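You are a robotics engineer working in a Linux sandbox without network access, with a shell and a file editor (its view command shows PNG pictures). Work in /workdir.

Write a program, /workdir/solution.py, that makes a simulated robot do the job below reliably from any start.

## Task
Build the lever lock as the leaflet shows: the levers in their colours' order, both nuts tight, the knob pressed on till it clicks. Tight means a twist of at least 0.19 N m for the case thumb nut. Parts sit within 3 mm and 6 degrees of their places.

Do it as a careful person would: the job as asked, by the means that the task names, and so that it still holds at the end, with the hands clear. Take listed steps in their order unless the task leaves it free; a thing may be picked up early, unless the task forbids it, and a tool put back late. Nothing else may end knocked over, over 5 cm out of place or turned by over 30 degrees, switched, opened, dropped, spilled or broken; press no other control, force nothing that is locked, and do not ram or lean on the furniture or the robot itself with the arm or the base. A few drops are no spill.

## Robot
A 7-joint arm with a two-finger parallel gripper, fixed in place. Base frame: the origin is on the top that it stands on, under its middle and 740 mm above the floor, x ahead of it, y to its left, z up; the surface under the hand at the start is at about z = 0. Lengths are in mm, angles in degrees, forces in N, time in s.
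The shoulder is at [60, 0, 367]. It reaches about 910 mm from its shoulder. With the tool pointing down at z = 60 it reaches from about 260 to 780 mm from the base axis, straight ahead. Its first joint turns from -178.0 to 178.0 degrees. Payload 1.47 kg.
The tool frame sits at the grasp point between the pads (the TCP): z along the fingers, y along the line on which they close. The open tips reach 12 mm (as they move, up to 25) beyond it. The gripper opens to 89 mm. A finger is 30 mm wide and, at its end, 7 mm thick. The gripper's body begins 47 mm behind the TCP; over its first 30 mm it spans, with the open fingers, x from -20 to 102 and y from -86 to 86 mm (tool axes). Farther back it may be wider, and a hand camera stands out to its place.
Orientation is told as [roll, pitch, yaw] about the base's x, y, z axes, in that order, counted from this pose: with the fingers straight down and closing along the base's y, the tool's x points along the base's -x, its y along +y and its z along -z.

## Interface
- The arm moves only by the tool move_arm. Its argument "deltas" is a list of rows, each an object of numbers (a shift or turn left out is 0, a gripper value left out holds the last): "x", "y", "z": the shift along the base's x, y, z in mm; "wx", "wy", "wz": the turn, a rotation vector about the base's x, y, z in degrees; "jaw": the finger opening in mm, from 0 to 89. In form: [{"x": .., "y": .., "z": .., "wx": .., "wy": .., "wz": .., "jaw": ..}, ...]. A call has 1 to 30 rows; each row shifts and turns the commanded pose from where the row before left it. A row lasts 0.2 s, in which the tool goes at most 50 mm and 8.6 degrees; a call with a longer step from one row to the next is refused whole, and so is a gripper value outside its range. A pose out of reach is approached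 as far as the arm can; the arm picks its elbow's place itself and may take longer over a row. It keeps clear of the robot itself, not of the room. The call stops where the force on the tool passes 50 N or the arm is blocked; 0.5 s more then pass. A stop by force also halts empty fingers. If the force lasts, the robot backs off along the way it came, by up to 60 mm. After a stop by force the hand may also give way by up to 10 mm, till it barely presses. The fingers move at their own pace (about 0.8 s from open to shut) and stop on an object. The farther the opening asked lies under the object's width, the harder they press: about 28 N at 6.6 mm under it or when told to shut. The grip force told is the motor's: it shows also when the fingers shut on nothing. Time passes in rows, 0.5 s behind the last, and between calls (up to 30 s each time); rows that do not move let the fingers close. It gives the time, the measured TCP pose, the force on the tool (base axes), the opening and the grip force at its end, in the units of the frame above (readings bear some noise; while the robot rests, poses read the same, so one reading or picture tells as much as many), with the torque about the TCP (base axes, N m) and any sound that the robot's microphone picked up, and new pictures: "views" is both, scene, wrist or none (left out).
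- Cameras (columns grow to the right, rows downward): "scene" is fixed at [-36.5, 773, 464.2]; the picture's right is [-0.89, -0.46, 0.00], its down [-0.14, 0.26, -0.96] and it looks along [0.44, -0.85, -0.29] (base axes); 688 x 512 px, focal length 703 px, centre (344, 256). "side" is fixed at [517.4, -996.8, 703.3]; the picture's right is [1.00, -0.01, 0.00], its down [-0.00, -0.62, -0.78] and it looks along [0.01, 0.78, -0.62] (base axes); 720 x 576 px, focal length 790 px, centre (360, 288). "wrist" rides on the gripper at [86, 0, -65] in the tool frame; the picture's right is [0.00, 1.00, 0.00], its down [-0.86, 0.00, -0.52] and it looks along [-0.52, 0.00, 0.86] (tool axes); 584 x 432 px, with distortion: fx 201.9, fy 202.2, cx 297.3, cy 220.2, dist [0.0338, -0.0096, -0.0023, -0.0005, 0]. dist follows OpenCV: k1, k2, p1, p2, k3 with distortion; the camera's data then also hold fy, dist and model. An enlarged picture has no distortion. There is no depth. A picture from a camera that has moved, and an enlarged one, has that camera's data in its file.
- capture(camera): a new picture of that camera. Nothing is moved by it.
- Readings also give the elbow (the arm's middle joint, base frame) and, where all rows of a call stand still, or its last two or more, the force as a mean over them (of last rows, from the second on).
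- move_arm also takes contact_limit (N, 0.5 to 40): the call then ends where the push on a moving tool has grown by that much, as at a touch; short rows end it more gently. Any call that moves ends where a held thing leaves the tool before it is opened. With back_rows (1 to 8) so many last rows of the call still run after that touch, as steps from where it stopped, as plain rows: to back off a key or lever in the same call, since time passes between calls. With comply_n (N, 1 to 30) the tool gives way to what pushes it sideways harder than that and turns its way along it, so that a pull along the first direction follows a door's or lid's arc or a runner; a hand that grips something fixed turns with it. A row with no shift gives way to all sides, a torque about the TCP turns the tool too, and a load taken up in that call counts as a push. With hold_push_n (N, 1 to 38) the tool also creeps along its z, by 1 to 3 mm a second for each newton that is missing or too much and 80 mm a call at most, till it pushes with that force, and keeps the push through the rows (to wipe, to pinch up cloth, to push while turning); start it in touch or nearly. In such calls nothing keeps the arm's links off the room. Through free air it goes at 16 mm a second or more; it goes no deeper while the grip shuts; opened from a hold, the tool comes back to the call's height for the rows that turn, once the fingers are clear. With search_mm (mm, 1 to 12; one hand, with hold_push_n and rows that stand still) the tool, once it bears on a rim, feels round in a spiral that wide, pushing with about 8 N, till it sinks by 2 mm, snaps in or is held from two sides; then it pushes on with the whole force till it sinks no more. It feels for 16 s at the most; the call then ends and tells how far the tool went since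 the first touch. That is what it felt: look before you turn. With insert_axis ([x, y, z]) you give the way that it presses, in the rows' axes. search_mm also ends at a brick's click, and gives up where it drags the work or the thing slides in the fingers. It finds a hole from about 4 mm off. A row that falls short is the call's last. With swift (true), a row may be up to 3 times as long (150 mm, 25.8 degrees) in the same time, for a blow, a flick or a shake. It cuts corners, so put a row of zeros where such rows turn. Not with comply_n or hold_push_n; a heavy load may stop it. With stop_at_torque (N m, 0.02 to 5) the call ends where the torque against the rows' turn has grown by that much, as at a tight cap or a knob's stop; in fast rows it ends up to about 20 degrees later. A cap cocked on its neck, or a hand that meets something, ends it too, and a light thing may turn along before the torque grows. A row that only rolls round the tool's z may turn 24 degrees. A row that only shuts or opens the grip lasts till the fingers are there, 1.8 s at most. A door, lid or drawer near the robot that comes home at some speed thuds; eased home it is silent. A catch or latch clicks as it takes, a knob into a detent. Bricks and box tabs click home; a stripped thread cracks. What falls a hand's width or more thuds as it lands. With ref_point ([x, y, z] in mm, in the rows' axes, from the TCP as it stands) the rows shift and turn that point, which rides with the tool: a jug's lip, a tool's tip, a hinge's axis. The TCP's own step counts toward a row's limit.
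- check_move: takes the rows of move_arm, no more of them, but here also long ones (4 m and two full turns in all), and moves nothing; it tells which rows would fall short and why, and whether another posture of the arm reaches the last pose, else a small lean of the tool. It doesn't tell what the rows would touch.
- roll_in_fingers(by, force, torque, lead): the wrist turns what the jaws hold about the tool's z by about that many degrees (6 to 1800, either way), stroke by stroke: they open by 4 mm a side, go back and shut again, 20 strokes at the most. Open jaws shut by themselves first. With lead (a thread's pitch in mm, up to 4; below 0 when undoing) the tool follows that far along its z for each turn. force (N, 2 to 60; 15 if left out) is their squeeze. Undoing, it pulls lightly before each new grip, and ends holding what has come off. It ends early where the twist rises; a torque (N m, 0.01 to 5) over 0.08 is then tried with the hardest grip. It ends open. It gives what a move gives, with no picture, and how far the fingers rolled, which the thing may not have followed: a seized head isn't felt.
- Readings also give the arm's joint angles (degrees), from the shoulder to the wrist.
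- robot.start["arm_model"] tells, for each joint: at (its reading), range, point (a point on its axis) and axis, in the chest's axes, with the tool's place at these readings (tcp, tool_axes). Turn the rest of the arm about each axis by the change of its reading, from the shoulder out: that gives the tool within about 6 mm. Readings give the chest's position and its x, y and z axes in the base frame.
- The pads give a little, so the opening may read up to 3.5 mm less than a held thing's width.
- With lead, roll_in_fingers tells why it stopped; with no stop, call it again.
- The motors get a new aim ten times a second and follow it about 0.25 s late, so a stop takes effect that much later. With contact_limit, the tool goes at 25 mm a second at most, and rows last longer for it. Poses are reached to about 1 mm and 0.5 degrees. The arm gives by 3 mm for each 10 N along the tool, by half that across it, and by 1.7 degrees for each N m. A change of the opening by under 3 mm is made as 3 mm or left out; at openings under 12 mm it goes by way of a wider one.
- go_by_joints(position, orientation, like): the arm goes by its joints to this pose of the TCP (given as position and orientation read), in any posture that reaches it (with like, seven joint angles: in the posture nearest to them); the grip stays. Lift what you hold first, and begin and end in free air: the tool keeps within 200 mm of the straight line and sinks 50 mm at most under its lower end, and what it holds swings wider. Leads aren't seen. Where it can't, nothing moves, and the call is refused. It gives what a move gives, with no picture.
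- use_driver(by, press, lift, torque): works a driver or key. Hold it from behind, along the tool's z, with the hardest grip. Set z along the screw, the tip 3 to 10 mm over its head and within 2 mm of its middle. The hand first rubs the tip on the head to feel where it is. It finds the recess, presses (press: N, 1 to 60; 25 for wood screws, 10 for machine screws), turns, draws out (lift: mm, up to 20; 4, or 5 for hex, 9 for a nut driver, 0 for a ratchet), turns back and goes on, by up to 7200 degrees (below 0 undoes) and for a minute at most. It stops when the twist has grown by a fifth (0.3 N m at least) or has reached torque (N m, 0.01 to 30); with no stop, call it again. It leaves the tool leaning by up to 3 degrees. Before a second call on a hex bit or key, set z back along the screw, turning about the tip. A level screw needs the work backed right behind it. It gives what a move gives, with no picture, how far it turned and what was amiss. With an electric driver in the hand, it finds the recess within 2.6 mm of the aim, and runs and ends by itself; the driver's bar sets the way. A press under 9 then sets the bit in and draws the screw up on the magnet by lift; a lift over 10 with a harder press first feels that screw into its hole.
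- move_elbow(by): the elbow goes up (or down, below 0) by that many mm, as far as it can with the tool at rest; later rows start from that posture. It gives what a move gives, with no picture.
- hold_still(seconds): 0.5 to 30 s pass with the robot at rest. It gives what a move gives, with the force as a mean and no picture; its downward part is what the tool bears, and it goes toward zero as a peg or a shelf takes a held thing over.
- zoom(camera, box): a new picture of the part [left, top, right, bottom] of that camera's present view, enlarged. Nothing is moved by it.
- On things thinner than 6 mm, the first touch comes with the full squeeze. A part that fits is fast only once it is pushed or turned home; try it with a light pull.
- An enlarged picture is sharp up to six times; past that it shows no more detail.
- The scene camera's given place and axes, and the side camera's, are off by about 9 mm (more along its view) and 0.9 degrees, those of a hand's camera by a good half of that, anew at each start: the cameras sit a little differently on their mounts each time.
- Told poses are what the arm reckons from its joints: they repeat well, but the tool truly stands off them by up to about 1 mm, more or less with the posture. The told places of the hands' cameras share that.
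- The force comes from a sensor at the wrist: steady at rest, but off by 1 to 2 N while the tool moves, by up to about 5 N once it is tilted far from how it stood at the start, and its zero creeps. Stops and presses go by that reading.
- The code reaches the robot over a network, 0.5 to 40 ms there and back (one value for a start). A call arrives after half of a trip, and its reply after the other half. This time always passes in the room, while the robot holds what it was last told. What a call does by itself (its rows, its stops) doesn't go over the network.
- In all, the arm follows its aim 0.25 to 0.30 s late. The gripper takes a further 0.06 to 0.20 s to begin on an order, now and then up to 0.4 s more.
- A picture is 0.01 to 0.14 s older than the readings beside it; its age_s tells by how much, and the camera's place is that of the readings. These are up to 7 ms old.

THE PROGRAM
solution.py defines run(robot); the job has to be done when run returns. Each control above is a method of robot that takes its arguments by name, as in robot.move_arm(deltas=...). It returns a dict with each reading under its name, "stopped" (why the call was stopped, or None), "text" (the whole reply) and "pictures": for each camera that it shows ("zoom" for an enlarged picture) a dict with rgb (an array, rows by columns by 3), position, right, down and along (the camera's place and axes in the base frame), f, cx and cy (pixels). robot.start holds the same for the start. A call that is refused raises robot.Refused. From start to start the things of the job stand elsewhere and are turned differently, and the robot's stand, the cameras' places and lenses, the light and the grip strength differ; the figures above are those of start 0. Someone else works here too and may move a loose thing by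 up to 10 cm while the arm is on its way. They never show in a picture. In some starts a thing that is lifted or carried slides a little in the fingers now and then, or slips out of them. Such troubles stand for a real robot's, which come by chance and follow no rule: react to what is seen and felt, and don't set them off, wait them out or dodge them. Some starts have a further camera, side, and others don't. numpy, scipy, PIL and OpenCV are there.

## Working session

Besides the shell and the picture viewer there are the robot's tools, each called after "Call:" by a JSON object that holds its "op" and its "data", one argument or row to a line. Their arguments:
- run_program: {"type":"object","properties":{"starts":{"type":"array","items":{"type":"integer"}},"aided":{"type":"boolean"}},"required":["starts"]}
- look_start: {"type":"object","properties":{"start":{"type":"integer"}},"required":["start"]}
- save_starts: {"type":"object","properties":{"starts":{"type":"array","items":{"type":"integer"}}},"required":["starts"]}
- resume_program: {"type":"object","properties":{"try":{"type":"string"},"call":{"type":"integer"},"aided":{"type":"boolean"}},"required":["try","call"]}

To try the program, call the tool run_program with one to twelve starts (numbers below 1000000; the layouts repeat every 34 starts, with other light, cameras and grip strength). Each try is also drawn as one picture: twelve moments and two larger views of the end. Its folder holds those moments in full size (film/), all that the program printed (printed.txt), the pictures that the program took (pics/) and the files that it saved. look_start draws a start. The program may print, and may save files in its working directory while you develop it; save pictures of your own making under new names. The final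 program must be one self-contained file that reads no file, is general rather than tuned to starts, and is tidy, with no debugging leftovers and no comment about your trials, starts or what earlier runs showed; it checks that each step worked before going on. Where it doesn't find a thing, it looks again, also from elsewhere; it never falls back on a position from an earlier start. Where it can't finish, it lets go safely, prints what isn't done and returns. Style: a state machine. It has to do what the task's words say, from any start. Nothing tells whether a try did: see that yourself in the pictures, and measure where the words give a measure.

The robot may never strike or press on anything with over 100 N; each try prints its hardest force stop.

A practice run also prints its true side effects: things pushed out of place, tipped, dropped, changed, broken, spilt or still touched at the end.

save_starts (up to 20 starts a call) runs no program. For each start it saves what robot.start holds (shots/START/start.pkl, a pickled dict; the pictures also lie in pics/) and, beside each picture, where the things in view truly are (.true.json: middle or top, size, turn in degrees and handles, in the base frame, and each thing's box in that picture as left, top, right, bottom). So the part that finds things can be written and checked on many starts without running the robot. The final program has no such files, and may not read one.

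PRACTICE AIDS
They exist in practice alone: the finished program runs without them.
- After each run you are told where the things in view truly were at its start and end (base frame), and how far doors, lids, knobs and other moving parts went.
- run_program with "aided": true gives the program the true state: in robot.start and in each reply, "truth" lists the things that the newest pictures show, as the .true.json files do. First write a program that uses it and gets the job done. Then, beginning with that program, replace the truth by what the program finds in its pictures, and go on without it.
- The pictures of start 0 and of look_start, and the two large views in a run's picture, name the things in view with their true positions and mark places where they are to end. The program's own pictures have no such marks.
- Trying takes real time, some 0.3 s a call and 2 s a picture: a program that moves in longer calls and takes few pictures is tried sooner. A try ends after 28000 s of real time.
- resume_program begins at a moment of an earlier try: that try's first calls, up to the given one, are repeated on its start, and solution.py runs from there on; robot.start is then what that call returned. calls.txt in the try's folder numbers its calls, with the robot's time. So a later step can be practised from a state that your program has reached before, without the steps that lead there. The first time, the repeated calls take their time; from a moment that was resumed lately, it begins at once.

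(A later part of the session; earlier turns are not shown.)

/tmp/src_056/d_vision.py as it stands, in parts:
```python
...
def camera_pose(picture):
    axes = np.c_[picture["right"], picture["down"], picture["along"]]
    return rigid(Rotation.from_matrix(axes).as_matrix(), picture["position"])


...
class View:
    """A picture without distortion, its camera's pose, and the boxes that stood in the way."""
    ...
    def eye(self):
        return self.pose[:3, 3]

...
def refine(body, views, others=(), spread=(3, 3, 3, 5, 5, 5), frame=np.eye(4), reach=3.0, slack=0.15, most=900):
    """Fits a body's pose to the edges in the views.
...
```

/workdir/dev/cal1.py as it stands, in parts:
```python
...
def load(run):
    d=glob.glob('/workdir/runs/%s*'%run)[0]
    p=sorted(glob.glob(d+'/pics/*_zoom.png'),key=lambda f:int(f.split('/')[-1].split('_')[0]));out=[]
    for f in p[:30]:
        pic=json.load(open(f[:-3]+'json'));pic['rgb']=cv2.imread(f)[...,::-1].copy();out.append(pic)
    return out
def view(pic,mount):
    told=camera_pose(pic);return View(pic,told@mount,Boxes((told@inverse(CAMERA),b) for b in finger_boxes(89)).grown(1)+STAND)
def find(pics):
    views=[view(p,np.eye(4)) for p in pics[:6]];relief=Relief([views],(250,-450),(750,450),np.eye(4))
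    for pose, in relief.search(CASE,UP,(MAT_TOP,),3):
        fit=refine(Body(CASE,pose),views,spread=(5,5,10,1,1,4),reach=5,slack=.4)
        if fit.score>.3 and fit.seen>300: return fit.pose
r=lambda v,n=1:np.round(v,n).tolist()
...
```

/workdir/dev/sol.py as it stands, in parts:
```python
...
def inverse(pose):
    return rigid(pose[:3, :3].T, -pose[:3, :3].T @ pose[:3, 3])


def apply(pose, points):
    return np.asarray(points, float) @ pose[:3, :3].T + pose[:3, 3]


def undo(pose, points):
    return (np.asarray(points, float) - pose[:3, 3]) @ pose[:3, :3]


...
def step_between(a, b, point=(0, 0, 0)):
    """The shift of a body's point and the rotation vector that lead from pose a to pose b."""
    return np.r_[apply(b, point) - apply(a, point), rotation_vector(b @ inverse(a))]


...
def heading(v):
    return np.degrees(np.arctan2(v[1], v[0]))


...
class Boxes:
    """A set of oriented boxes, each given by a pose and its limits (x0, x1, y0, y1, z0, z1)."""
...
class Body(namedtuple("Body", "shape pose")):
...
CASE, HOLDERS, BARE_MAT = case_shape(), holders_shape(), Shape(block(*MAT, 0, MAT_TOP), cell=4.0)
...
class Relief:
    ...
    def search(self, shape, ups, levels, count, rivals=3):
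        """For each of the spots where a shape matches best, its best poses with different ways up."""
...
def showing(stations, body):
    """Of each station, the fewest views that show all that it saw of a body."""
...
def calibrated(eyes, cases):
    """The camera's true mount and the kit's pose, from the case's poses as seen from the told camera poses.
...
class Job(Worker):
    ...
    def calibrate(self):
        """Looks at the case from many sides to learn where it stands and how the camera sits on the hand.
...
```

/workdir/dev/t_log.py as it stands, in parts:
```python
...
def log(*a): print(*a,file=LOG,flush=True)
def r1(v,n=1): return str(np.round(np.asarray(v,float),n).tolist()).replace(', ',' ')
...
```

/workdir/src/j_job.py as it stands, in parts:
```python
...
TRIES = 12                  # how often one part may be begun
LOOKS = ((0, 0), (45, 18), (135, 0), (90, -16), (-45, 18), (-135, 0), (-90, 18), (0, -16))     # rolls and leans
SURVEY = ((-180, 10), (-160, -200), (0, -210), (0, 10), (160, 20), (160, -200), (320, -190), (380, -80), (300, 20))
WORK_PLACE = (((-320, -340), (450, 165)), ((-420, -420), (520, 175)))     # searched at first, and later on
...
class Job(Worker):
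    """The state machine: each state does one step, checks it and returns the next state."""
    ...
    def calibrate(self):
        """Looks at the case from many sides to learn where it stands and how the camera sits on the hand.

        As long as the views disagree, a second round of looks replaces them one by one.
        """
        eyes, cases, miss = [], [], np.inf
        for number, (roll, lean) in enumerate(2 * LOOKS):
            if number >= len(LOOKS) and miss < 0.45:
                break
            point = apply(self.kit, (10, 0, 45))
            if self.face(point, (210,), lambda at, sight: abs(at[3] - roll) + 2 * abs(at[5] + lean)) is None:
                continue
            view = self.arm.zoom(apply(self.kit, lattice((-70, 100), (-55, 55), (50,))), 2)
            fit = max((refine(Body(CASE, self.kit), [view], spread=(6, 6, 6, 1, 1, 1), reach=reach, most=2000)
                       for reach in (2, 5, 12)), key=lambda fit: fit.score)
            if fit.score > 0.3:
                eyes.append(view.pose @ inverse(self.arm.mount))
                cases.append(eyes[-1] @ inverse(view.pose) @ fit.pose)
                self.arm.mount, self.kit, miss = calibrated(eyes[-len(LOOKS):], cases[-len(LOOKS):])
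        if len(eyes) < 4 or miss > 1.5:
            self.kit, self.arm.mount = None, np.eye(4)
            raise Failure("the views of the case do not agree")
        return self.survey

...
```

```bash
cd /workdir; sed -n '1,/== next_part/p' runs/064_start303/log.txt | grep -v "miss" | cut -c1-170 | head -90; grep -n "kit moved\|case " runs/064_start303/log.txt | head; echo; sed -n '/== calibrate/,/== survey/p' runs/064_start301/log.txt | grep -v miss | cut -c1-170
```

```text
== start None call 0 real 0 mem 107
    #1 t7 move_a n30 d[-103.1 20.5 42.2] -> [422.7 -72.1 299.8] F[-0.2 -0.1 0.1] M[0.02 -0.02 0.0] w88.8 j[119 25 -134 139 21 61 -17] 
    #2 t8 move_e n0 d[0.0 0.0 0.0] by=250 -> [422.8 -72.1 300.0] F[0.0 0.0 0.2] M[0.0 0.01 0.0] w88.8 j[129 22 -143 139 15 60 -12]  out of reach, approached as far as the
== find_case None call 2 real 4 mem 107
    #3 t11 move_a n9 d[-8.3 9.7 0.0] -> [414.1 -63.3 300.1] F[-0.1 -0.2 0.0] M[0.03 -0.01 0.02] w88.8 j[111 64 -125 158 67 60 -47] 
== calibrate None call 9 real 9 mem 197
    #10 t13 move_e n0 d[0.0 0.0 0.0] by=250 -> [-71.7 -14.2 300.7] F[-0.2 -0.1 0.1] M[0.01 -0.03 0.01] w88.8 j[111 64 -125 158 67 60 -47]  out of reach, approached as far
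    #12 t15 move_a n8 d[21.6 -36.4 -113.1] -> [-32.1 -24.0 187.0] F[-0.2 0.1 0.2] M[-0.01 -0.02 0.0] w88.8 j[76 46 -93 140 57 60 -41] 
    #14 t17 move_e n0 d[0.0 0.0 0.0] by=250 -> [-32.5 -26.4 187.3] F[-0.1 0.0 -0.1] M[0.01 -0.01 0.0] w88.8 j[82 11 -96 144 18 39 -13]  out of reach, approached as far as
    #16 t20 move_a n10 d[51.3 -17.0 -18.1] -> [15.9 -0.8 168.7] F[0.0 -0.1 0.0] M[0.02 0.0 0.0] w88.8 j[51 26 -67 132 36 44 19] 
    #19 t24 move_a n16 d[-5.6 1.6 0.0] -> [8.9 -6.3 168.6] F[0.1 0.1 0.0] M[-0.01 0.02 0.0] w88.8 j[61 42 -79 131 54 55 96] 
    #21 t25 move_e n0 d[0.0 0.0 0.0] by=250 -> [9.1 -6.6 169.0] F[0.1 0.8 0.0] M[-0.1 0.03 0.0] w88.8 j[37 15 -52 134 19 38 121]  out of reach, approached as far as the a
    #23 t28 move_a n10 d[36.6 -10.6 -4.7] -> [42.3 11.8 163.5] F[-0.2 0.1 0.0] M[-0.02 -0.01 -0.01] w88.8 j[18 31 -37 109 19 64 76] 
    #26 t34 move_a n24 d[-26.1 17.4 4.8] -> [12.1 5.4 167.9] F[0.1 -0.3 -0.2] M[0.05 0.02 0.0] w88.8 j[3 11 -17 133 5 37 -48] 
    #29 t38 move_a n16 d[-8.1 2.3 0.6] -> [3.9 1.5 169.2] F[-0.2 -0.1 -0.2] M[0.02 -0.01 0.0] w88.8 j[-7 9 -7 135 2 36 -136] 
    #32 t41 move_a n10 d[4.5 0.4 -0.0] -> [7.0 5.7 168.7] F[-0.1 -0.1 0.2] M[0.0 -0.01 0.0] w88.8 j[-3 10 -11 134 3 36 -92] 
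    #35 t45 move_a n16 d[-9.8 -3.8 26.2] -> [2.7 -3.8 195.5] F[-0.1 0.1 0.0] M[-0.01 0.01 -0.01] w88.8 j[8 17 -24 119 7 62 -5] 
    #38 t47 move_a n6 d[-39.8 10.1 -8.5] -> [-32.7 -25.2 187.4] F[0.0 -0.1 -0.1] M[0.01 0.01 0.0] w88.8 j[10 -1 -25 144 -1 37 1] 
    #41 t50 move_a n10 d[51.1 -17.9 -18.2] -> [15.8 -1.7 169.1] F[-0.1 -0.1 -0.1] M[0.02 -0.01 0.0] w88.8 j[11 12 -26 133 8 36 38] 
    #44 t54 move_a n16 d[-8.3 2.0 -0.0] -> [8.3 -5.8 169.1] F[0.0 0.0 -0.1] M[-0.01 0.0 0.0] w88.8 j[22 11 -37 135 12 36 126] 
== survey None call 45 real 32 mem 253
    #47 t57 move_a n10 d[-103.1 167.2 91.2] -> [-183.2 38.5 260.3] F[-0.1 0.0 -0.1] M[0.0 -0.01 0.0] w88.8 j[34 -26 -24 151 -13 53 150] 
    #53 t60 move_a n10 d[-124.8 -180.9 -0.1] -> [-142.9 -177.2 260.5] F[0.1 0.0 -0.2] M[0.0 0.01 0.0] w88.8 j[-2 -54 -31 165 -27 68 164] 
    #59 t62 move_a n8 d[105.9 -123.4 -0.3] -> [19.6 -188.8 259.7] F[-0.1 -0.2 -0.1] M[0.02 -0.01 0.0] w88.8 j[14 -16 -52 139 -16 52 151] 
    #65 t65 move_a n10 d[152.0 169.0 0.1] -> [5.8 38.0 259.9] F[-0.2 -0.4 -0.1] M[0.05 -0.02 0.0] w88.8 j[30 3 -40 126 2 52 136] 
    #71 t67 move_a n8 d[121.6 -110.1 0.1] -> [169.4 46.8 259.3] F[-0.2 -0.2 -0.3] M[0.02 -0.03 0.0] w88.8 j[11 35 -39 88 24 66 123] 
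    #77 t70 move_a n10 d[-153.4 -165.6 0.3] -> [179.3 -178.8 260.3] F[-0.3 0.2 -0.1] M[-0.04 -0.03 0.0] w88.8 j[2 27 -49 103 24 61 121] 
    #83 t73 move_a n10 d[110.3 -86.7 0.0] -> [318.3 -161.4 260.2] F[-0.3 -0.1 -0.1] M[0.01 -0.03 0.0] w88.8 j[-26 56 -32 49 26 81 83] 
    #89 t77 move_a n19 d[12.2 74.2 -21.6] -> [274.3 -100.3 239.0] F[-0.1 0.3 -0.1] M[-0.05 -0.03 0.0] w88.8 j[-20 30 -16 98 13 35 -8] 
    #95 t80 move_a n7 d[77.7 78.7 21.4] -> [272.9 10.0 260.0] F[0.0 0.3 0.0] M[-0.05 0.01 0.0] w88.8 j[-19 50 -12 55 10 76 -4] 
  case 0.27 seen 5942 1.1s 
  V0
  sight dead bolt 0.45@-179,-84 0.28@104,-275 0.37@-170,-150 0.28@-200,-153
  sight red lever 0.52@-249,-122 0.50@-251,-64 0.52@-251,-6 0.41@-251,51 0.43@-251,110 0.40@-251,-6 0.42@-251,-64 0.44@-249,-122 0.34@-251,51 0.36@-251,109
  sight follower 0.41@221,-73 0.33@221,-57 0.30@-235,-125 0.26@-178,-41
  sight curtain 0.52@300,-120 0.31@-239,104 0.26@-240,-121 0.28@-239,-69 0.26@-239,-11 0.34@-180,-141 0.26@-240,114 0.28@-238,-69 0.27@-272,-62 0.27@-269,-121
  sight latch bolt 0.32@-33,126 0.34@-238,123
  sight keep 0.40@161,-203 0.28@-209,-106
  sight cover 0.40@237,71 0.33@237,71
  sight first nut 0.48@-26,-265 0.40@28,-189 0.33@-274,-8 0.27@-273,-65 0.35@-273,-124 0.28@-273,109
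  sight spindle 0.34@47,-119 0.34@-246,-131 0.26@-223,-131 0.29@-9,-262
  sight knob 0.35@333,-40
  sight key 0.34@111,-119
    #101 t114 move_a n20 d[-450.0 315.9 -129.8] -> [-268.1 -87.5 131.2] F[0.0 0.0 -0.3] M[-0.01 0.01 0.0] w88.8 j[10 -22 -2 174 -1 43 0] 
    #104 t120 move_a n24 d[61.3 -1.0 -32.6] -> [-223.9 -43.9 99.4] F[-0.3 0.3 -0.2] M[-0.05 -0.03 0.02] w88.8 j[23 -0 -17 163 -2 34 -136] 
  F0 best_fit None score 0.59 seen 546 moved [0.7 -0.1 -0.4 180.0 -0.1 0.2] at [-250.6 -64.9 20.4] tilt 180.0
    #107 t124 move_a n14 d[-9.7 -372.4 -9.3] -> [33.6 -313.3 89.7] F[-0.1 0.1 -0.3] M[0.0 0.01 0.0] w88.8 j[-20 32 -37 125 24 48 -157] 
    #110 t130 move_a n30 d[5.1 54.9 0.6] -> [-2.0 -270.8 89.9] F[-0.2 -0.3 0.0] M[0.05 -0.02 -0.01] w88.8 j[22 44 -69 140 64 48 16] 
    #111 t134 move_a n14 d[-0.1 20.3 0.2] -> [-16.3 -256.1 89.6] F[-0.1 -0.1 0.1] M[0.01 -0.02 0.0] w88.8 j[33 50 -74 145 76 50 85] 
  F1 best_fit None score 0.59 seen 193 moved [0.1 1.7 -1.6 -4.1 -5.8 143.3] at [-26.8 -263.5 5.7] tilt 0.0
    #113 t136 move_e n0 d[0.0 0.0 0.0] by=250 -> [-16.1 -255.7 89.7] F[-0.1 0.1 -0.1] M[-0.02 -0.01 0.0] w88.8 j[0 17 -44 150 37 21 110]  out of reach, approached as far 
    #115 t138 move_a n10 d[40.5 241.9 12.2] -> [-159.9 -57.9 101.4] F[-0.3 -0.1 -0.2] M[0.01 -0.03 -0.01] w88.8 j[35 6 -41 156 7 36 131] 
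    #118 t145 move_a n30 d[-29.0 -15.3 5.3] -> [-169.1 -89.5 107.6] F[-0.1 0.0 -0.2] M[-0.01 0.0 0.01] w88.8 j[31 -12 -51 171 -28 21 -35] 
    #119 t148 move_a n9 d[-6.1 -2.7 1.1] -> [-171.3 -95.0 108.7] F[-0.1 0.2 -0.1] M[-0.04 -0.01 0.0] w88.8 j[30 -15 -55 173 -40 20 -67] 
  F2 best_fit None score 0.52 seen 781 moved [-1.0 -0.7 -0.2 0.0 0.1 -0.1] at [-180.9 -85.0 24.6] tilt 0.0
    #122 t151 move_a n10 d[138.6 160.5 5.6] -> [-189.1 116.5 114.0] F[-0.2 -0.1 0.0] M[0.02 -0.03 -0.01] w88.8 j[62 25 -44 131 21 48 -113] 
    #125 t158 move_a n30 d[-39.3 48.2 -9.4] -> [-250.7 121.7 104.6] F[0.0 0.0 -0.2] M[0.0 0.02 0.0] w88.8 j[105 41 -73 144 63 44 70] 
    #126 t159 move_a n6 d[-4.4 4.5 -1.0] -> [-256.6 122.4 103.8] F[0.1 0.0 -0.4] M[0.0 0.03 0.0] w88.8 j[108 43 -74 145 67 45 89] 
  F3 best_fit None score 0.51 seen 544 moved [-1.8 -1.3 -0.4 -180.0 0.7 0.1] at [-252.9 108.8 19.9] tilt 179.9
    #128 t161 move_e n0 d[0.0 0.0 0.0] by=250 -> [-257.3 122.2 103.3] F[0.0 0.0 0.0] M[0.0 0.0 0.0] w88.8 j[60 12 -30 150 16 20 125]  out of reach, approached as far as t
    #130 t163 move_a n7 d[-19.9 -32.7 -5.6] -> [-247.5 85.8 98.4] F[0.3 0.1 0.0] M[-0.02 0.04 -0.01] w88.8 j[57 17 -32 142 15 41 126] 
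    #133 t170 move_a n30 d[-17.7 -28.1 4.8] -> [-239.9 53.2 103.9] F[-0.2 0.1 -0.1] M[-0.02 -0.03 0.01] w88.8 j[32 3 -12 160 2 20 -55] 
    #134 t173 move_a n9 d[-3.9 -5.5 1.0] -> [-238.8 46.8 104.9] F[0.0 0.0 -0.3] M[0.0 0.0 0.0] w88.8 j[30 1 -10 163 -0 16 -92] 
  F4 best_fit None score 0.53 seen 544 moved [-0.3 -0.4 0.5 179.9 0.3 0.3] at [-251.8 51.3 21.1] tilt 179.9
    #137 t177 move_a n19 d[232.4 -474.8 14.4] -> [261.9 -122.1 118.8] F[-0.3 0.0 -0.1] M[0.01 -0.04 -0.02] w88.8 j[-26 68 -24 46 20 85 -102] 
    #140 t180 move_a n11 d[-7.2 23.8 11.5] -> [239.8 -110.5 130.1] F[-0.3 0.3 0.1] M[-0.03 -0.04 0.0] w88.8 j[-22 36 -13 109 23 19 -156] 
  F5 best_fit None score 0.62 seen 287 moved [-0.1 -0.3 0.9 0.1 -0.0 -0.2] at [221.7 -73.6 26.1] tilt 0.1
    #143 t184 move_a n10 d[-180.3 21.4 -41.0] -> [97.9 -223.5 89.6] F[-0.1 0.0 0.0] M[0.0 -0.01 -0.01] w88.8 j[-24 35 -22 112 15 52 -150] 
    #146 t190 move_a n30 d[-6.5 54.7 0.5] -> [54.7 -188.8 89.3] F[0.0 -0.1 0.0] M[0.03 0.0 -0.01] w88.8 j[19 41 -58 130 53 44 24] 
    #147 t194 move_a n14 d[-4.1 19.9 0.2] -> [37.8 -178.7 89.4] F[-0.1 -0.2 0.1] M[0.04 -0.01 0.0] w88.8 j[32 47 -66 135 68 46 90] 
  F6 best_fit None score 0.58 seen 197 moved [-0.4 0.9 -0.9 9.8 2.5 0.1] at [28.2 -188.3 6.0] tilt 0.0
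    #149 t196 move_e n0 d[0.0 0.0 0.0] by=250 -> [38.1 -178.9 89.7] F[-0.2 -0.2 -0.5] M[0.03 -0.01 0.0] w88.8 j[-13 20 -23 141 20 22 122]  out of reach, approached as far
    #151 t199 move_a n14 d[370.5 58.8 34.9] -> [256.4 126.6 123.7] F[-0.3 0.1 -0.2] M[-0.01 -0.04 0.01] w88.8 j[-11 71 -14 39 14 71 134] 
    #154 t206 move_a n28 d[-64.2 -31.2 -13.6] -> [233.0 58.2 109.9] F[-0.1 0.3 -0.4] M[-0.03 -0.01 0.0] w88.8 j[-31 56 17 72 -17 55 -37] 
  F7 best_fit None score 0.46 seen 436 moved [-0.1 -1.0 0.7 -0.2 0.2 0.1] at [237.7 70.7 27.8] tilt 0.1
    #157 t210 move_a n12 d[-272.8 -155.0 11.1] -> [150.9 -244.6 121.1] F[-0.2 0.1 -0.4] M[0.0 0.0 -0.01] w88.8 j[-57 38 12 98 -9 61 -43] 
    #160 t216 move_a n28 d[50.3 21.8 -21.5] -> [171.6 -193.8 99.6] F[-0.1 0.4 -0.3] M[-0.06 -0.01 0.0] w88.8 j[-21 36 -22 110 21 38 122] 
  F8 best_fit None score 0.61 seen 461 moved [0.7 -0.8 0.3 0.9 0.5 -0.2] at [162.5 -204.3 16.7] tilt 1.3
    #163 t220 move_a n10 d[251.0 23.0 38.9] -> [331.6 1.8 138.0] F[-0.2 -0.2 -0.1] M[0.03 -0.04 0.02] w88.8 j[-16 56 -17 72 20 36 128] 
    #166 t224 move_a n16 d[-31.7 -17.7 -21.6] -> [322.0 -34.0 116.8] F[-0.2 0.1 -0.2] M[-0.01 -0.02 0.0] w88.8 j[-29 70 -2 41 2 68 45] 
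  F9 best_fit None score 0.55 seen 246 moved [0.2 -0.3 0.6 -0.0 0.0 -0.1] at [333.7 -40.7 33.8] tilt 0.0
    #169 t229 move_a n23 d[-309.7 540.7 12.8] -> [-280.3 126.7 129.8] F[0.0 0.1 -0.2] M[-0.03 0.0 0.0] w88.8 j[8 14 21 136 -5 47 54] 
    #172 t233 move_a n16 d[32.4 -19.4 -21.6] -> [-243.5 136.1 108.7] F[0.0 0.4 -0.2] M[-0.06 0.0 -0.01] w88.8 j[19 11 6 147 -4 22 139] 
  F10 best_fit None score 0.20 seen 558 moved [0.4 -0.9 2.1 -2.4 0.5 0.3] at [-237.6 122.7 26.9] tilt 119.9
    #175 t238 move_a n16 d[100.8 -441.9 23.4] -> [141.9 -103.2 130.9] F[0.1 0.2 -0.4] M[-0.01 0.04 0.0] w88.8 j[-21 38 -13 96 9 63 130] 
    #178 t245 move_a n30 d[-33.1 -1.7 5.2] -> [120.7 -126.7 136.8] F[-0.1 0.1 -0.7] M[0.0 0.0 0.0] w88.8 j[-54 26 21 118 -14 41 -42] 
    #179 t247 move_a n9 d[-6.8 -0.1 1.1] -> [116.3 -131.7 137.9] F[0.2 0.0 -0.5] M[-0.01 0.03 0.0] w88.8 j[-62 25 28 122 -19 37 -78] 
  F11 best_fit None score 0.52 seen 339 moved [0.0 -0.4 0.3 -0.0 -0.1 -2.9] at [111.9 -119.9 54.5] tilt 0.2
    #182 t250 move_a n7 d[-46.1 -5.5 -3.3] -> [87.0 -168.2 134.9] F[-0.2 0.3 -0.4] M[-0.04 0.0 0.0] w88.8 j[-62 29 27 114 -17 58 -85] 
    #185 t256 move_a n28 d[13.6 74.4 -10.6] -> [44.0 -106.6 125.4] F[-0.2 0.2 -0.2] M[-0.02 -0.02 0.0] w88.8 j[-29 14 -0 137 0 28 92] 
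4:== find_case None call 2 real 4 mem 107
51:  case 0.27 seen 5942 1.1s 
171:  case 0.49 seen 564 0.1s 
175:  kit moved [-0.01 -0.22 0.56] 

== calibrate None call 8 real 7 mem 198
    #10 t12 move_a n8 d[18.6 -37.5 -116.4] -> [-31.9 -26.3 186.7] F[0.1 -0.5 -0.5] M[0.08 0.01 0.0] w88.9 j[-18 -2 3 145 0 36 -0] 
    #13 t14 move_a n10 d[53.0 -12.9 -14.8] -> [15.6 -1.3 168.6] F[-0.3 -0.3 -0.2] M[0.05 -0.04 0.0] w88.9 j[-16 10 1 134 -0 36 45] 
    #16 t18 move_a n16 d[-4.0 -2.6 0.0] -> [8.7 -5.3 169.1] F[-0.3 -0.1 -0.4] M[0.01 -0.04 0.0] w88.9 j[-7 9 -8 135 2 36 133] 
    #19 t21 move_a n10 d[36.8 -11.9 -4.9] -> [42.1 12.0 164.2] F[0.0 -0.3 -0.2] M[0.05 0.0 -0.01] w88.9 j[-15 26 -1 109 0 62 89] 
    #22 t27 move_a n24 d[-26.2 17.6 4.8] -> [11.0 6.5 167.7] F[0.1 -0.1 -0.4] M[0.02 0.02 0.01] w88.9 j[-31 11 16 133 -5 36 -40] 
    #25 t31 move_a n16 d[-8.3 1.7 0.7] -> [4.7 0.7 169.3] F[0.4 0.0 -0.1] M[0.0 0.05 0.0] w88.9 j[-44 10 29 135 -8 36 -128] 
    #28 t34 move_a n10 d[4.7 1.3 -0.4] -> [6.6 5.3 168.6] F[0.4 -0.4 -0.4] M[0.07 0.05 0.0] w88.9 j[-38 11 24 134 -7 36 -85] 
    #31 t38 move_a n16 d[-9.8 -3.7 26.2] -> [3.2 -4.0 195.4] F[-0.1 -0.2 0.0] M[0.03 -0.02 0.0] w88.9 j[-26 16 12 119 -4 62 3] 
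== survey None call 32 real 24 mem 250
```

```bash
cd /workdir/dev; cat > cal4.py <<'E'
from cal1 import *
import os
for run in sys.argv[1:]:
    d=glob.glob('/workdir/runs/%s*'%run)[0]
    kit,_,st=pickle.load(open(d+'/survey0.pkl','rb'))
    def un(t):
        v=View.__new__(View);pic=dict(rgb=cv2.imdecode(t[0],1),f=t[1],cx=t[2][0]+.5,cy=t[2][1]+.5)
        return View(pic,t[3],Boxes(t[4]))
    S=[[un(t) for t in s] for s in st]
    print(run,r(kit[:3,3]),r(heading(kit[:3,0]),2))
    for s in S:
        vs=showing([s],Body(CASE,kit))
        for v in vs:
            f=max((refine(Body(CASE,kit),[v],spread=(3,3,.3,.03,.03,1),reach=q,most=2000) for q in(2,5)),key=lambda f:f.score)
            print('  eye',r(undo(kit,v.eye),0),'%.2f'%f.score,f.seen,r(step_between(np.eye(4),inverse(kit)@f.pose,(10,0,45)),2))
    pics=load(run);n=len(re.findall(r'move_a',re.search(r'== calibrate.*?== survey',open(d+'/log.txt').read(),re.S)[0])) if (re:=__import__('re')) else 0
    kit=find(pics);mount=np.eye(4);eyes=[];cases=[]
    for pic in pics[6:6+n]:
        v=view(pic,mount);told=camera_pose(pic)
        fit=max((refine(Body(CASE,kit),[v],spread=(6,6,6,1,1,1),reach=q,most=2000) for q in(2,5,12)),key=lambda f:f.score)
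        eyes.append(told);cases.append(told@inverse(v.pose)@fit.pose);mount,kit,miss=calibrated(eyes[-8:],cases[-8:])
        print('  %.2f'%fit.score,'mount',r(step_between(np.eye(4),mount),2),'kit',r(kit[:3,3]),r(heading(kit[:3,0]),2),'miss %.2f'%miss)
    for e,c in zip(eyes,cases): print('   ',r(step_between(np.eye(4),inverse(kit)@e@mount@inverse(e)@c,(10,0,45)),2))
E
sed -n '/^class View/,/def project/p' ../src/d_vision.py; python3 cal4.py 064_start303 064_start301
```

```text
class View:
    """A picture without distortion, its camera's pose, and the boxes that stood in the way."""

    def __init__(self, picture, pose, screens=None):
        self.rgb, self.pose, self.screens = picture["rgb"], pose, screens
        self.f, self.centre = picture["f"], np.array([picture["cx"], picture["cy"]]) - 0.5
        self.size = np.array(self.rgb.shape[1::-1])
        self.claimed = np.zeros(self.rgb.shape[:2], np.uint8)      # the edges of known bodies, by direction

    @property
    def eye(self):
        return self.pose[:3, 3]

    def project(self, points):
064_start303 [480.4, -104.5, 0.1] -45.29
  eye [-173.0, -50.0, 321.0] 0.43 713.735216281236 [0.46, -1.71, -0.06, -0.0, 0.0, 0.01]
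  eye [-41.0, -256.0, 320.0] 0.46 989.282959975235 [1.14, 0.4, 0.06, 0.01, -0.0, -0.04]
  eye [-14.0, -50.0, 321.0] 0.52 450.38160555103957 [-0.59, -0.29, -0.08, 0.0, -0.0, 0.07]
  eye [-14.0, -50.0, 321.0] 0.44 366.88978219770354 [-0.62, -0.13, -0.09, -0.0, -0.0, 0.14]
  eye [139.0, -38.0, 320.0] 0.45 1077.8426760355428 [-0.75, 1.19, 0.03, 0.0, -0.0, 0.0]
  eye [120.0, -246.0, 321.0] 0.48 462.12030804444726 [0.61, 1.79, 0.26, 0.01, -0.0, 0.08]
  eye [324.0, -251.0, 321.0] 0.47 203.62454578896615 [-0.2, 2.28, 0.21, 0.0, 0.0, 0.11]
  eye [356.0, 41.0, 321.0] 0.50 127.54654387621272 [-0.05, 1.04, 0.06, 0.0, 0.0, 0.19]
  0.53 mount [0.01, -1.24, 2.1, -0.14, -0.18, -0.11] kit [476.8, -103.6, 0.0] -45.29 miss 0.01
  0.52 mount [-0.82, -3.45, 1.19, -0.07, -0.05, -0.04] kit [479.4, -104.0, 0.0] -45.29 miss 0.31
  0.48 mount [-1.46, -3.28, 1.53, -0.06, 0.05, -0.17] kit [479.4, -103.5, 0.0] -45.15 miss 0.39
  0.51 mount [-1.37, -3.49, 1.81, -0.07, 0.02, -0.09] kit [479.4, -103.6, -0.1] -45.21 miss 0.66
  0.54 mount [-0.85, -3.83, 1.84, -0.09, -0.25, 0.36] kit [479.7, -103.9, -0.0] -45.72 miss 0.69
  0.50 mount [-0.61, -4.01, 1.9, -0.09, -0.28, 0.38] kit [479.6, -104.1, -0.0] -45.74 miss 0.76
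  0.52 mount [-0.36, -4.29, 2.01, -0.13, -0.37, 0.44] kit [479.7, -104.1, 0.0] -45.83 miss 0.88
  0.52 mount [-0.51, -5.09, 2.17, -0.33, -0.32, 0.25] kit [479.7, -104.1, -0.1] -45.65 miss 1.13
  0.52 mount [-1.09, -5.17, 2.22, -0.37, -0.14, -0.09] kit [479.7, -104.2, 0.0] -45.27 miss 0.63
  0.49 mount [-1.01, -5.11, 2.31, -0.37, -0.18, 0.01] kit [479.7, -104.3, 0.1] -45.38 miss 0.65
  0.46 mount [-1.15, -5.0, 2.34, -0.33, -0.11, -0.02] kit [479.8, -104.4, 0.2] -45.31 miss 0.38
    [-0.95, 0.37, -2.18, -0.21, 0.13, -0.01]
    [-0.51, 0.58, -1.08, 0.2, 0.08, -0.03]
    [-0.77, 0.2, -1.03, 0.18, -0.06, -0.09]
    [-0.36, 0.05, -0.01, -0.01, 0.01, 0.01]
    [-0.05, 0.14, 0.16, 0.34, 0.07, -0.01]
    [0.04, -0.31, 0.06, 0.16, -0.18, 0.08]
    [0.14, -0.04, 0.31, 0.3, -0.14, 0.01]
    [-0.16, 0.13, 0.18, 0.41, -0.28, 0.02]
    [0.22, -0.11, -0.4, -0.22, -0.03, -0.02]
    [0.29, 0.11, -0.17, 0.13, -0.05, -0.03]
    [-0.13, 0.03, 0.14, 0.17, -0.22, -0.06]
064_start301 [480.6, -105.4, -0.1] -45.05
  eye [-137.0, 57.0, 326.0] 0.42 902.2504034596806 [0.19, -0.48, -0.18, -0.0, 0.0, 0.14]
  eye [-96.0, -194.0, 326.0] 0.39 259.10320984876114 [0.76, -0.62, 0.05, -0.0, 0.01, 0.02]
  eye [64.0, -210.0, 326.0] 0.56 465.7725995311472 [0.41, -0.25, 0.07, -0.0, -0.0, 0.02]
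  eye [64.0, -210.0, 326.0] 0.50 361.8563621285793 [0.33, -0.2, 0.03, -0.0, -0.0, 0.0]
  eye [56.0, 40.0, 325.0] 0.46 421.98121920231097 [0.08, -0.47, -0.05, 0.0, 0.0, 0.06]
  eye [56.0, 40.0, 325.0] 0.51 648.9349476558295 [0.04, -0.61, 0.01, -0.0, -0.0, -0.14]
  eye [220.0, 44.0, 326.0] 0.45 854.3772604794706 [-0.55, -0.21, 0.03, 0.0, 0.0, -0.01]
  eye [220.0, 44.0, 326.0] 0.54 235.0458441371201 [-0.35, -0.07, 0.13, 0.0, -0.0, -0.14]
  eye [223.0, -199.0, 326.0] 0.45 804.0547254471569 [-0.31, 0.16, 0.08, 0.0, 0.0, 0.01]
  eye [385.0, -190.0, 325.0] 0.39 56.96980711791726 [-0.21, 0.08, 0.03, 0.0, 0.0, 0.26]
  eye [361.0, 39.0, 326.0] 0.55 115.56596535455718 [-0.49, -0.13, 0.04, 0.0, 0.0, 0.06]
  0.51 mount [0.02, 0.29, -0.47, 0.19, -0.81, -0.41] kit [476.4, -100.8, -0.0] -45.06 miss 0.03
  0.49 mount [3.17, -4.27, -3.24, 0.18, -0.61, -0.52] kit [480.5, -105.7, -0.0] -44.86 miss 0.10
  0.47 mount [2.86, -4.6, -3.51, 0.17, -0.65, -0.19] kit [481.0, -105.8, -0.0] -45.19 miss 0.19
  0.48 mount [2.89, -4.68, -3.48, 0.16, -0.64, -0.3] kit [481.0, -105.8, -0.0] -45.06 miss 0.19
  0.53 mount [2.59, -4.66, -3.46, 0.14, -0.54, -0.37] kit [481.0, -105.7, -0.0] -44.96 miss 0.20
  0.51 mount [2.55, -4.63, -3.48, 0.13, -0.55, -0.37] kit [481.0, -105.6, -0.0] -44.94 miss 0.23
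  0.52 mount [2.51, -4.63, -3.43, 0.12, -0.54, -0.4] kit [481.0, -105.6, -0.1] -44.92 miss 0.24
  0.51 mount [2.6, -4.81, -3.38, 0.08, -0.57, -0.34] kit [481.1, -105.6, -0.1] -44.98 miss 0.25
    [-0.23, -0.2, -0.01, -0.3, -0.03, -0.01]
    [0.02, -0.16, 0.04, 0.03, 0.13, -0.01]
    [0.15, -0.02, -0.11, -0.02, -0.16, -0.07]
    [0.1, 0.03, -0.0, -0.12, 0.12, -0.0]
    [-0.09, -0.1, -0.04, 0.2, 0.14, -0.01]
    [0.0, 0.1, -0.33, 0.1, -0.06, 0.08]
    [-0.07, 0.23, 0.09, 0.09, -0.0, 0.01]
    [0.09, 0.11, 0.28, 0.22, -0.1, 0.01]
```

```bash
cd /workdir; for f in runs/04[1238]_*/log.txt runs/05[57]_*/log.txt; do y=$(grep -h "^kit" $(dirname $f)/printed.txt | awk '{print $NF}'); echo -n "$(basename $(dirname $f) | sed 's/_start/:/') $y $(grep -m1 '  case ' $f | awk '{print $2}'); "; done
```

```text
041:40 -45.0 0.49; 041:42 -44.9 0.42; 041:61 -0.0 0.48; 041:62 -44.9 0.45; 041:66 -45.0 0.51; 041:67 -0.0 0.51; 041:88 -0.2 0.47; 041:92 0.1 0.46; 042:104 -0.3 0.27; 042:113 -45.0 0.42; 042:118 -45.2 0.33; 042:121 -45.1 0.49; 042:123 -45.0 0.46; 042:124 -44.9 0.43; 042:125 -45.0 0.47; 042:128 -45.1 0.44; 043:103 -45.0 0.45; 043:105 -45.0 0.47; 043:111 -50.3 0.41; 043:114 -45.1 0.49; 043:117 -45.0 0.50; 043:127 -44.9 0.48; 048:136 -44.9 0.43; 048:140 -44.9 0.44; 048:141 -45.0 0.44; 048:143 -44.9 0.47; 048:146 -45.0 0.49; 048:149 -44.9 0.46; 055:176 -44.8 0.47; 055:210 -44.9 0.43; 055:244 -44.9 0.46; 057:301 -45.0 0.44; 057:303 -45.5 0.22; 
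```

```bash
cd /workdir; dev/E <<'E'
sub('src/j_job.py','''LOOKS = ((0, 0), (45, 18), (135, 0), (90, -16), (-45, 18), (-135, 0), (-90, 18), (0, -16))     # rolls and leans
''','''LOOKS = ((0, 0, 0), (0, 45, 18), (0, 135, 0), (0, 90, -16), (170, 90, 0), (0, -45, 18), (0, -135, 0), (0, -90, 18),
         (-170, -90, 0), (0, 0, -16))       # at the case: how far along it the camera aims, its roll and its lean
''','for number, (roll, lean) in','for number, (along, roll, lean) in','point = apply(self.kit, (10, 0, 45))','point = apply(self.kit, (10 + along, 0, 45))')
E
cat > dev/t_stop.py <<'E'
Job.identify=lambda *a:None
def next_part(s): return s.finish
Job.next_part=next_part
def report(s): return None
Job.report=report
_cal=calibrated
def calibrated(e,c):
    o=_cal(e,c);log('  cal',len(e),r1(step_between(np.eye(4),o[0]),2),r1(o[1][:3,3]),'%.2f miss %.2f'%(heading(o[1][:3,0]),o[2]));return o
E
python3 dev/build.py t_log.py t_stop.py
```

```text
2588 lines
```

Call:
{"op": "run_program", "data": {
  "starts": [303,104,118,301,88,176]
}}

```text
start 303: the program ran to its end; ended at 88 s after 106 calls; force stops 0; side effects: none; picture: runs/065_start303/film.png
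truly, at the start (base frame, mm): dead bolt middle [293.0, -37.0, 24.0], turned 44.0 degrees; red lock lever middle [340.0, 110.0, 21.0], turned -45.0 degrees; yellow lock lever middle [258.0, 28.0, 21.0], turned -45.0 degrees; green lock lever middle [381.0, 151.0, 21.0], turned -45.0 degrees; blue lock lever middle [217.0, -13.0, 21.0], turned -45.0 degrees; white lock lever middle [299.0, 69.0, 21.0], turned -45.0 degrees; key curtain middle [606.0, -404.0, 23.0], turned -16.0 degrees; latch follower middle [583.0, -315.0, 25.0], turned -45.0 degrees; latch bolt middle [546.0, 6.0, 20.0], turned 157.0 degrees; bolt keep middle [449.0, -364.0, 16.0], turned -95.0 degrees; clear lock cover middle [698.0, -224.0, 27.0], turned -45.0 degrees; knob spindle middle [428.0, -223.0, 41.0], turned -45.0 degrees; bit key middle [474.0, -269.0, 53.0], turned -45.0 degrees; case thumb nut middle [366.0, -258.0, 7.0], turned -172.0 degrees; case thumb nut middle [274.0, -272.0, 7.0], turned 135.0 degrees; door knob middle [686.0, -371.0, 33.0], turned 125.0 degrees
truly, at the end (base frame, mm): dead bolt middle [293.0, -37.0, 24.0], turned 44.0 degrees; red lock lever middle [340.0, 110.0, 21.0], turned -45.0 degrees; yellow lock lever middle [258.0, 28.0, 21.0], turned -45.0 degrees; green lock lever middle [381.0, 151.0, 21.0], turned -45.0 degrees; blue lock lever middle [217.0, -13.0, 21.0], turned -45.0 degrees; white lock lever middle [299.0, 69.0, 21.0], turned -45.0 degrees; key curtain middle [606.0, -404.0, 23.0], turned -16.0 degrees; latch follower middle [583.0, -315.0, 25.0], turned -45.0 degrees; latch bolt middle [546.0, 6.0, 20.0], turned 157.0 degrees; bolt keep middle [449.0, -364.0, 16.0], turned -95.0 degrees; clear lock cover middle [698.0, -224.0, 27.0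], turned -45.0 degrees; knob spindle middle [428.0, -223.0, 41.0], turned -45.0 degrees; bit key middle [474.0, -269.0, 53.0], turned -45.0 degrees; case thumb nut middle [366.0, -258.0, 7.0], turned -172.0 degrees; case thumb nut middle [274.0, -272.0, 7.0], turned 135.0 degrees; door knob middle [686.0, -371.0, 33.0], turned 125.0 degrees
kit [480.3 -104.6 0.1] -44.9

start 104: the program ran to its end; ended at 109 s after 123 calls; force stops 0; side effects: none; picture: runs/065_start104/film.png
truly, at the start (base frame, mm): dead bolt middle [312.0, 136.0, 31.0], turned 68.0 degrees; red lock lever middle [213.0, 268.0, 21.0], turned 0.0 degrees; yellow lock lever middle [213.0, 152.0, 21.0], turned 0.0 degrees; green lock lever middle [213.0, 326.0, 21.0], turned 0.0 degrees; blue lock lever middle [213.0, 94.0, 21.0], turned 0.0 degrees; white lock lever middle [213.0, 210.0, 21.0], turned 0.0 degrees; key curtain middle [630.0, 145.0, 23.0], turned 0.0 degrees; latch follower middle [768.0, 80.0, 25.0], turned -164.0 degrees; latch bolt middle [328.0, 335.0, 20.0], turned 177.0 degrees; bolt keep middle [677.0, 48.0, 24.0], turned 68.0 degrees; clear lock cover middle [702.0, 285.0, 27.0], turned 0.0 degrees; knob spindle middle [510.0, 95.0, 41.0], turned 0.0 degrees; bit key middle [575.0, 95.0, 53.0], turned 0.0 degrees; case thumb nut middle [414.0, 12.0, 7.0], turned 81.0 degrees; case thumb nut middle [503.0, -36.0, 7.0], turned 9.0 degrees; door knob middle [750.0, 160.0, 33.0], turned 0.0 degrees
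truly, at the end (base frame, mm): dead bolt middle [312.0, 136.0, 31.0], turned 68.0 degrees; red lock lever middle [213.0, 268.0, 21.0], turned 0.0 degrees; yellow lock lever middle [213.0, 152.0, 21.0], turned 0.0 degrees; green lock lever middle [213.0, 326.0, 21.0], turned 0.0 degrees; blue lock lever middle [213.0, 94.0, 21.0], turned 0.0 degrees; white lock lever middle [213.0, 210.0, 21.0], turned 0.0 degrees; key curtain middle [630.0, 145.0, 23.0], turned 0.0 degrees; latch follower middle [768.0, 80.0, 25.0], turned -164.0 degrees; latch bolt middle [328.0, 335.0, 20.0], turned 177.0 degrees; bolt keep middle [677.0, 48.0, 24.0], turned 68.0 degrees; clear lock cover middle [702.0, 285.0, 27.0], turned 0.0 degrees; knob spindle middle [510.0, 95.0, 41.0], turned 0.0 degrees; bit key middle [575.0, 95.0, 53.0], turned 0.0 degrees; case thumb nut middle [414.0, 12.0, 7.0], turned 81.0 degrees; case thumb nut middle [503.0, -36.0, 7.0], turned 9.0 degrees; door knob middle [750.0, 160.0, 33.0], turned 0.0 degrees
kit [462.6 214.6 -0.0] 0.3

start 118: the program ran to its end; ended at 71 s after 93 calls; force stops 0; side effects: none; picture: runs/065_start118/film.png
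truly, at the start (base frame, mm): dead bolt middle [317.0, -58.0, 31.0], turned 45.0 degrees; red lock lever middle [340.0, 110.0, 21.0], turned -45.0 degrees; yellow lock lever middle [258.0, 28.0, 21.0], turned -45.0 degrees; green lock lever middle [381.0, 151.0, 21.0], turned -45.0 degrees; blue lock lever middle [217.0, -13.0, 21.0], turned -45.0 degrees; white lock lever middle [299.0, 69.0, 21.0], turned -45.0 degrees; key curtain middle [559.0, -280.0, 23.0], turned 116.0 degrees; latch follower middle [583.0, -315.0, 25.0], turned -45.0 degrees; latch bolt middle [401.0, 30.0, 20.0], turned 99.0 degrees; bolt keep middle [549.0, -394.0, 27.0], turned 71.0 degrees; clear lock cover middle [698.0, -224.0, 27.0], turned -45.0 degrees; knob spindle middle [428.0, -223.0, 41.0], turned -45.0 degrees; bit key middle [474.0, -269.0, 53.0], turned -45.0 degrees; case thumb nut middle [401.0, -307.0, 7.0], turned -29.0 degrees; case thumb nut middle [364.0, -144.0, 18.0], turned -109.0 degrees; door knob middle [648.0, -329.0, 33.0], turned 101.0 degrees
truly, at the end (base frame, mm): dead bolt middle [317.0, -58.0, 31.0], turned 45.0 degrees; red lock lever middle [340.0, 110.0, 21.0], turned -45.0 degrees; yellow lock lever middle [258.0, 28.0, 21.0], turned -45.0 degrees; green lock lever middle [381.0, 151.0, 21.0], turned -45.0 degrees; blue lock lever middle [217.0, -13.0, 21.0], turned -45.0 degrees; white lock lever middle [299.0, 69.0, 21.0], turned -45.0 degrees; key curtain middle [559.0, -280.0, 23.0], turned 116.0 degrees; latch follower middle [583.0, -315.0, 25.0], turned -45.0 degrees; latch bolt middle [401.0, 30.0, 20.0], turned 99.0 degrees; bolt keep middle [549.0, -394.0, 27.0], turned 71.0 degrees; clear lock cover middle [698.0, -224.0, 27.0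], turned -45.0 degrees; knob spindle middle [428.0, -223.0, 41.0], turned -45.0 degrees; bit key middle [474.0, -269.0, 53.0], turned -45.0 degrees; case thumb nut middle [401.0, -307.0, 7.0], turned -29.0 degrees; case thumb nut middle [364.0, -144.0, 18.0], turned -109.0 degrees; door knob middle [648.0, -329.0, 33.0], turned 101.0 degrees
kit [480.5 -105.5 -0.1] -45.0

start 301: the program ran to its end; ended at 71 s after 93 calls; force stops 0; side effects: none; picture: runs/065_start301/film.png
truly, at the start (base frame, mm): dead bolt middle [317.0, -58.0, 31.0], turned 45.0 degrees; red lock lever middle [340.0, 110.0, 21.0], turned -45.0 degrees; yellow lock lever middle [258.0, 28.0, 21.0], turned -45.0 degrees; green lock lever middle [381.0, 151.0, 21.0], turned -45.0 degrees; blue lock lever middle [217.0, -13.0, 21.0], turned -45.0 degrees; white lock lever middle [299.0, 69.0, 21.0], turned -45.0 degrees; key curtain middle [548.0, -272.0, 23.0], turned -45.0 degrees; latch follower middle [603.0, -416.0, 25.0], turned 106.0 degrees; latch bolt middle [424.0, 93.0, 20.0], turned 56.0 degrees; bolt keep middle [511.0, -404.0, 16.0], turned 48.0 degrees; clear lock cover middle [698.0, -224.0, 27.0], turned -45.0 degrees; knob spindle middle [428.0, -223.0, 41.0], turned -45.0 degrees; bit key middle [474.0, -269.0, 53.0], turned -45.0 degrees; case thumb nut middle [388.0, -329.0, 7.0], turned 99.0 degrees; case thumb nut middle [330.0, -252.0, 7.0], turned -94.0 degrees; door knob middle [749.0, -442.0, 21.0], turned -159.0 degrees
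truly, at the end (base frame, mm): dead bolt middle [317.0, -58.0, 31.0], turned 45.0 degrees; red lock lever middle [340.0, 110.0, 21.0], turned -45.0 degrees; yellow lock lever middle [258.0, 28.0, 21.0], turned -45.0 degrees; green lock lever middle [381.0, 151.0, 21.0], turned -45.0 degrees; blue lock lever middle [217.0, -13.0, 21.0], turned -45.0 degrees; white lock lever middle [299.0, 69.0, 21.0], turned -45.0 degrees; key curtain middle [548.0, -272.0, 23.0], turned -45.0 degrees; latch follower middle [603.0, -416.0, 25.0], turned 106.0 degrees; latch bolt middle [424.0, 93.0, 20.0], turned 56.0 degrees; bolt keep middle [511.0, -404.0, 16.0], turned 48.0 degrees; clear lock cover middle [698.0, -224.0, 27.0], turned -45.0 degrees; knob spindle middle [428.0, -223.0, 41.0], turned -45.0 degrees; bit key middle [474.0, -269.0, 53.0], turned -45.0 degrees; case thumb nut middle [388.0, -329.0, 7.0], turned 99.0 degrees; case thumb nut middle [330.0, -252.0, 7.0], turned -94.0 degrees; door knob middle [749.0, -442.0, 21.0], turned -159.0 degrees
kit [480.6 -105.4 -0.1] -45.0

start 88: the program ran to its end; ended at 73 s after 93 calls; force stops 0; side effects: none; picture: runs/065_start88/film.png
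truly, at the start (base frame, mm): dead bolt middle [265.0, 183.0, 31.0], turned 90.0 degrees; red lock lever middle [163.0, 318.0, 21.0], turned 0.0 degrees; yellow lock lever middle [163.0, 202.0, 21.0], turned 0.0 degrees; green lock lever middle [163.0, 376.0, 21.0], turned 0.0 degrees; blue lock lever middle [163.0, 144.0, 21.0], turned 0.0 degrees; white lock lever middle [163.0, 260.0, 21.0], turned 0.0 degrees; key curtain middle [722.0, 84.0, 9.0], turned 0.0 degrees; latch follower middle [635.0, 190.0, 25.0], turned 0.0 degrees; latch bolt middle [265.0, 335.0, 20.0], turned 90.0 degrees; bolt keep middle [572.0, 58.0, 16.0], turned 62.0 degrees; clear lock cover middle [652.0, 335.0, 27.0], turned 0.0 degrees; knob spindle middle [460.0, 145.0, 41.0], turned 0.0 degrees; bit key middle [525.0, 145.0, 53.0], turned 0.0 degrees; case thumb nut middle [312.0, 33.0, 7.0], turned -95.0 degrees; case thumb nut middle [364.0, 87.0, 7.0], turned 86.0 degrees; door knob middle [748.0, 224.0, 33.0], turned 117.0 degrees
truly, at the end (base frame, mm): dead bolt middle [265.0, 183.0, 31.0], turned 90.0 degrees; red lock lever middle [163.0, 318.0, 21.0], turned 0.0 degrees; yellow lock lever middle [163.0, 202.0, 21.0], turned 0.0 degrees; green lock lever middle [163.0, 376.0, 21.0], turned 0.0 degrees; blue lock lever middle [163.0, 144.0, 21.0], turned 0.0 degrees; white lock lever middle [163.0, 260.0, 21.0], turned 0.0 degrees; key curtain middle [722.0, 84.0, 9.0], turned 0.0 degrees; latch follower middle [635.0, 190.0, 25.0], turned 0.0 degrees; latch bolt middle [265.0, 335.0, 20.0], turned 90.0 degrees; bolt keep middle [572.0, 58.0, 16.0], turned 62.0 degrees; clear lock cover middle [652.0, 335.0, 27.0], turned 0.0 degrees; knob spindle middle [460.0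, 145.0, 41.0], turned 0.0 degrees; bit key middle [525.0, 145.0, 53.0], turned 0.0 degrees; case thumb nut middle [312.0, 33.0, 7.0], turned -95.0 degrees; case thumb nut middle [364.0, 87.0, 7.0], turned 86.0 degrees; door knob middle [748.0, 224.0, 33.0], turned 117.0 degrees
kit [414.7 264.5 -0.1] -0.1

start 176: the program ran to its end; ended at 71 s after 94 calls; force stops 0; side effects: none; picture: runs/065_start176/film.png
truly, at the start (base frame, mm): dead bolt middle [250.0, -135.0, 24.0], turned 43.0 degrees; red lock lever middle [305.0, 3.0, 21.0], turned -45.0 degrees; yellow lock lever middle [223.0, -79.0, 21.0], turned -45.0 degrees; green lock lever middle [346.0, 45.0, 21.0], turned -45.0 degrees; blue lock lever middle [182.0, -120.0, 21.0], turned -45.0 degrees; white lock lever middle [264.0, -38.0, 21.0], turned -45.0 degrees; key curtain middle [513.0, -378.0, 23.0], turned -45.0 degrees; latch follower middle [659.0, -512.0, 8.0], turned 85.0 degrees; latch bolt middle [389.0, -57.0, 20.0], turned 45.0 degrees; bolt keep middle [471.0, -537.0, 22.0], turned -24.0 degrees; clear lock cover middle [663.0, -330.0, 27.0], turned -45.0 degrees; knob spindle middle [392.0, -329.0, 41.0], turned -45.0 degrees; bit key middle [438.0, -375.0, 53.0], turned -45.0 degrees; case thumb nut middle [328.0, -365.0, 7.0], turned 73.0 degrees; case thumb nut middle [248.0, -311.0, 7.0], turned 140.0 degrees; door knob middle [608.0, -453.0, 33.0], turned -45.0 degrees
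truly, at the end (base frame, mm): dead bolt middle [250.0, -135.0, 24.0], turned 43.0 degrees; red lock lever middle [305.0, 3.0, 21.0], turned -45.0 degrees; yellow lock lever middle [223.0, -79.0, 21.0], turned -45.0 degrees; green lock lever middle [346.0, 45.0, 21.0], turned -45.0 degrees; blue lock lever middle [182.0, -120.0, 21.0], turned -45.0 degrees; white lock lever middle [264.0, -38.0, 21.0], turned -45.0 degrees; key curtain middle [513.0, -378.0, 23.0], turned -45.0 degrees; latch follower middle [659.0, -512.0, 8.0], turned 85.0 degrees; latch bolt middle [389.0, -57.0, 20.0], turned 45.0 degrees; bolt keep middle [471.0, -537.0, 22.0], turned -24.0 degrees; clear lock cover middle [663.0, -330.0, 27.0], turned -45.0 degrees; knob spindle middle [392.0, -329.0, 41.0], turned -45.0 degrees; bit key middle [438.0, -375.0, 53.0], turned -45.0 degrees; case thumb nut middle [328.0, -365.0, 7.0], turned 73.0 degrees; case thumb nut middle [248.0, -311.0, 7.0], turned 140.0 degrees; door knob middle [608.0, -453.0, 33.0], turned -45.0 degrees
kit [444.5 -211.1 -0.1] -44.9
```

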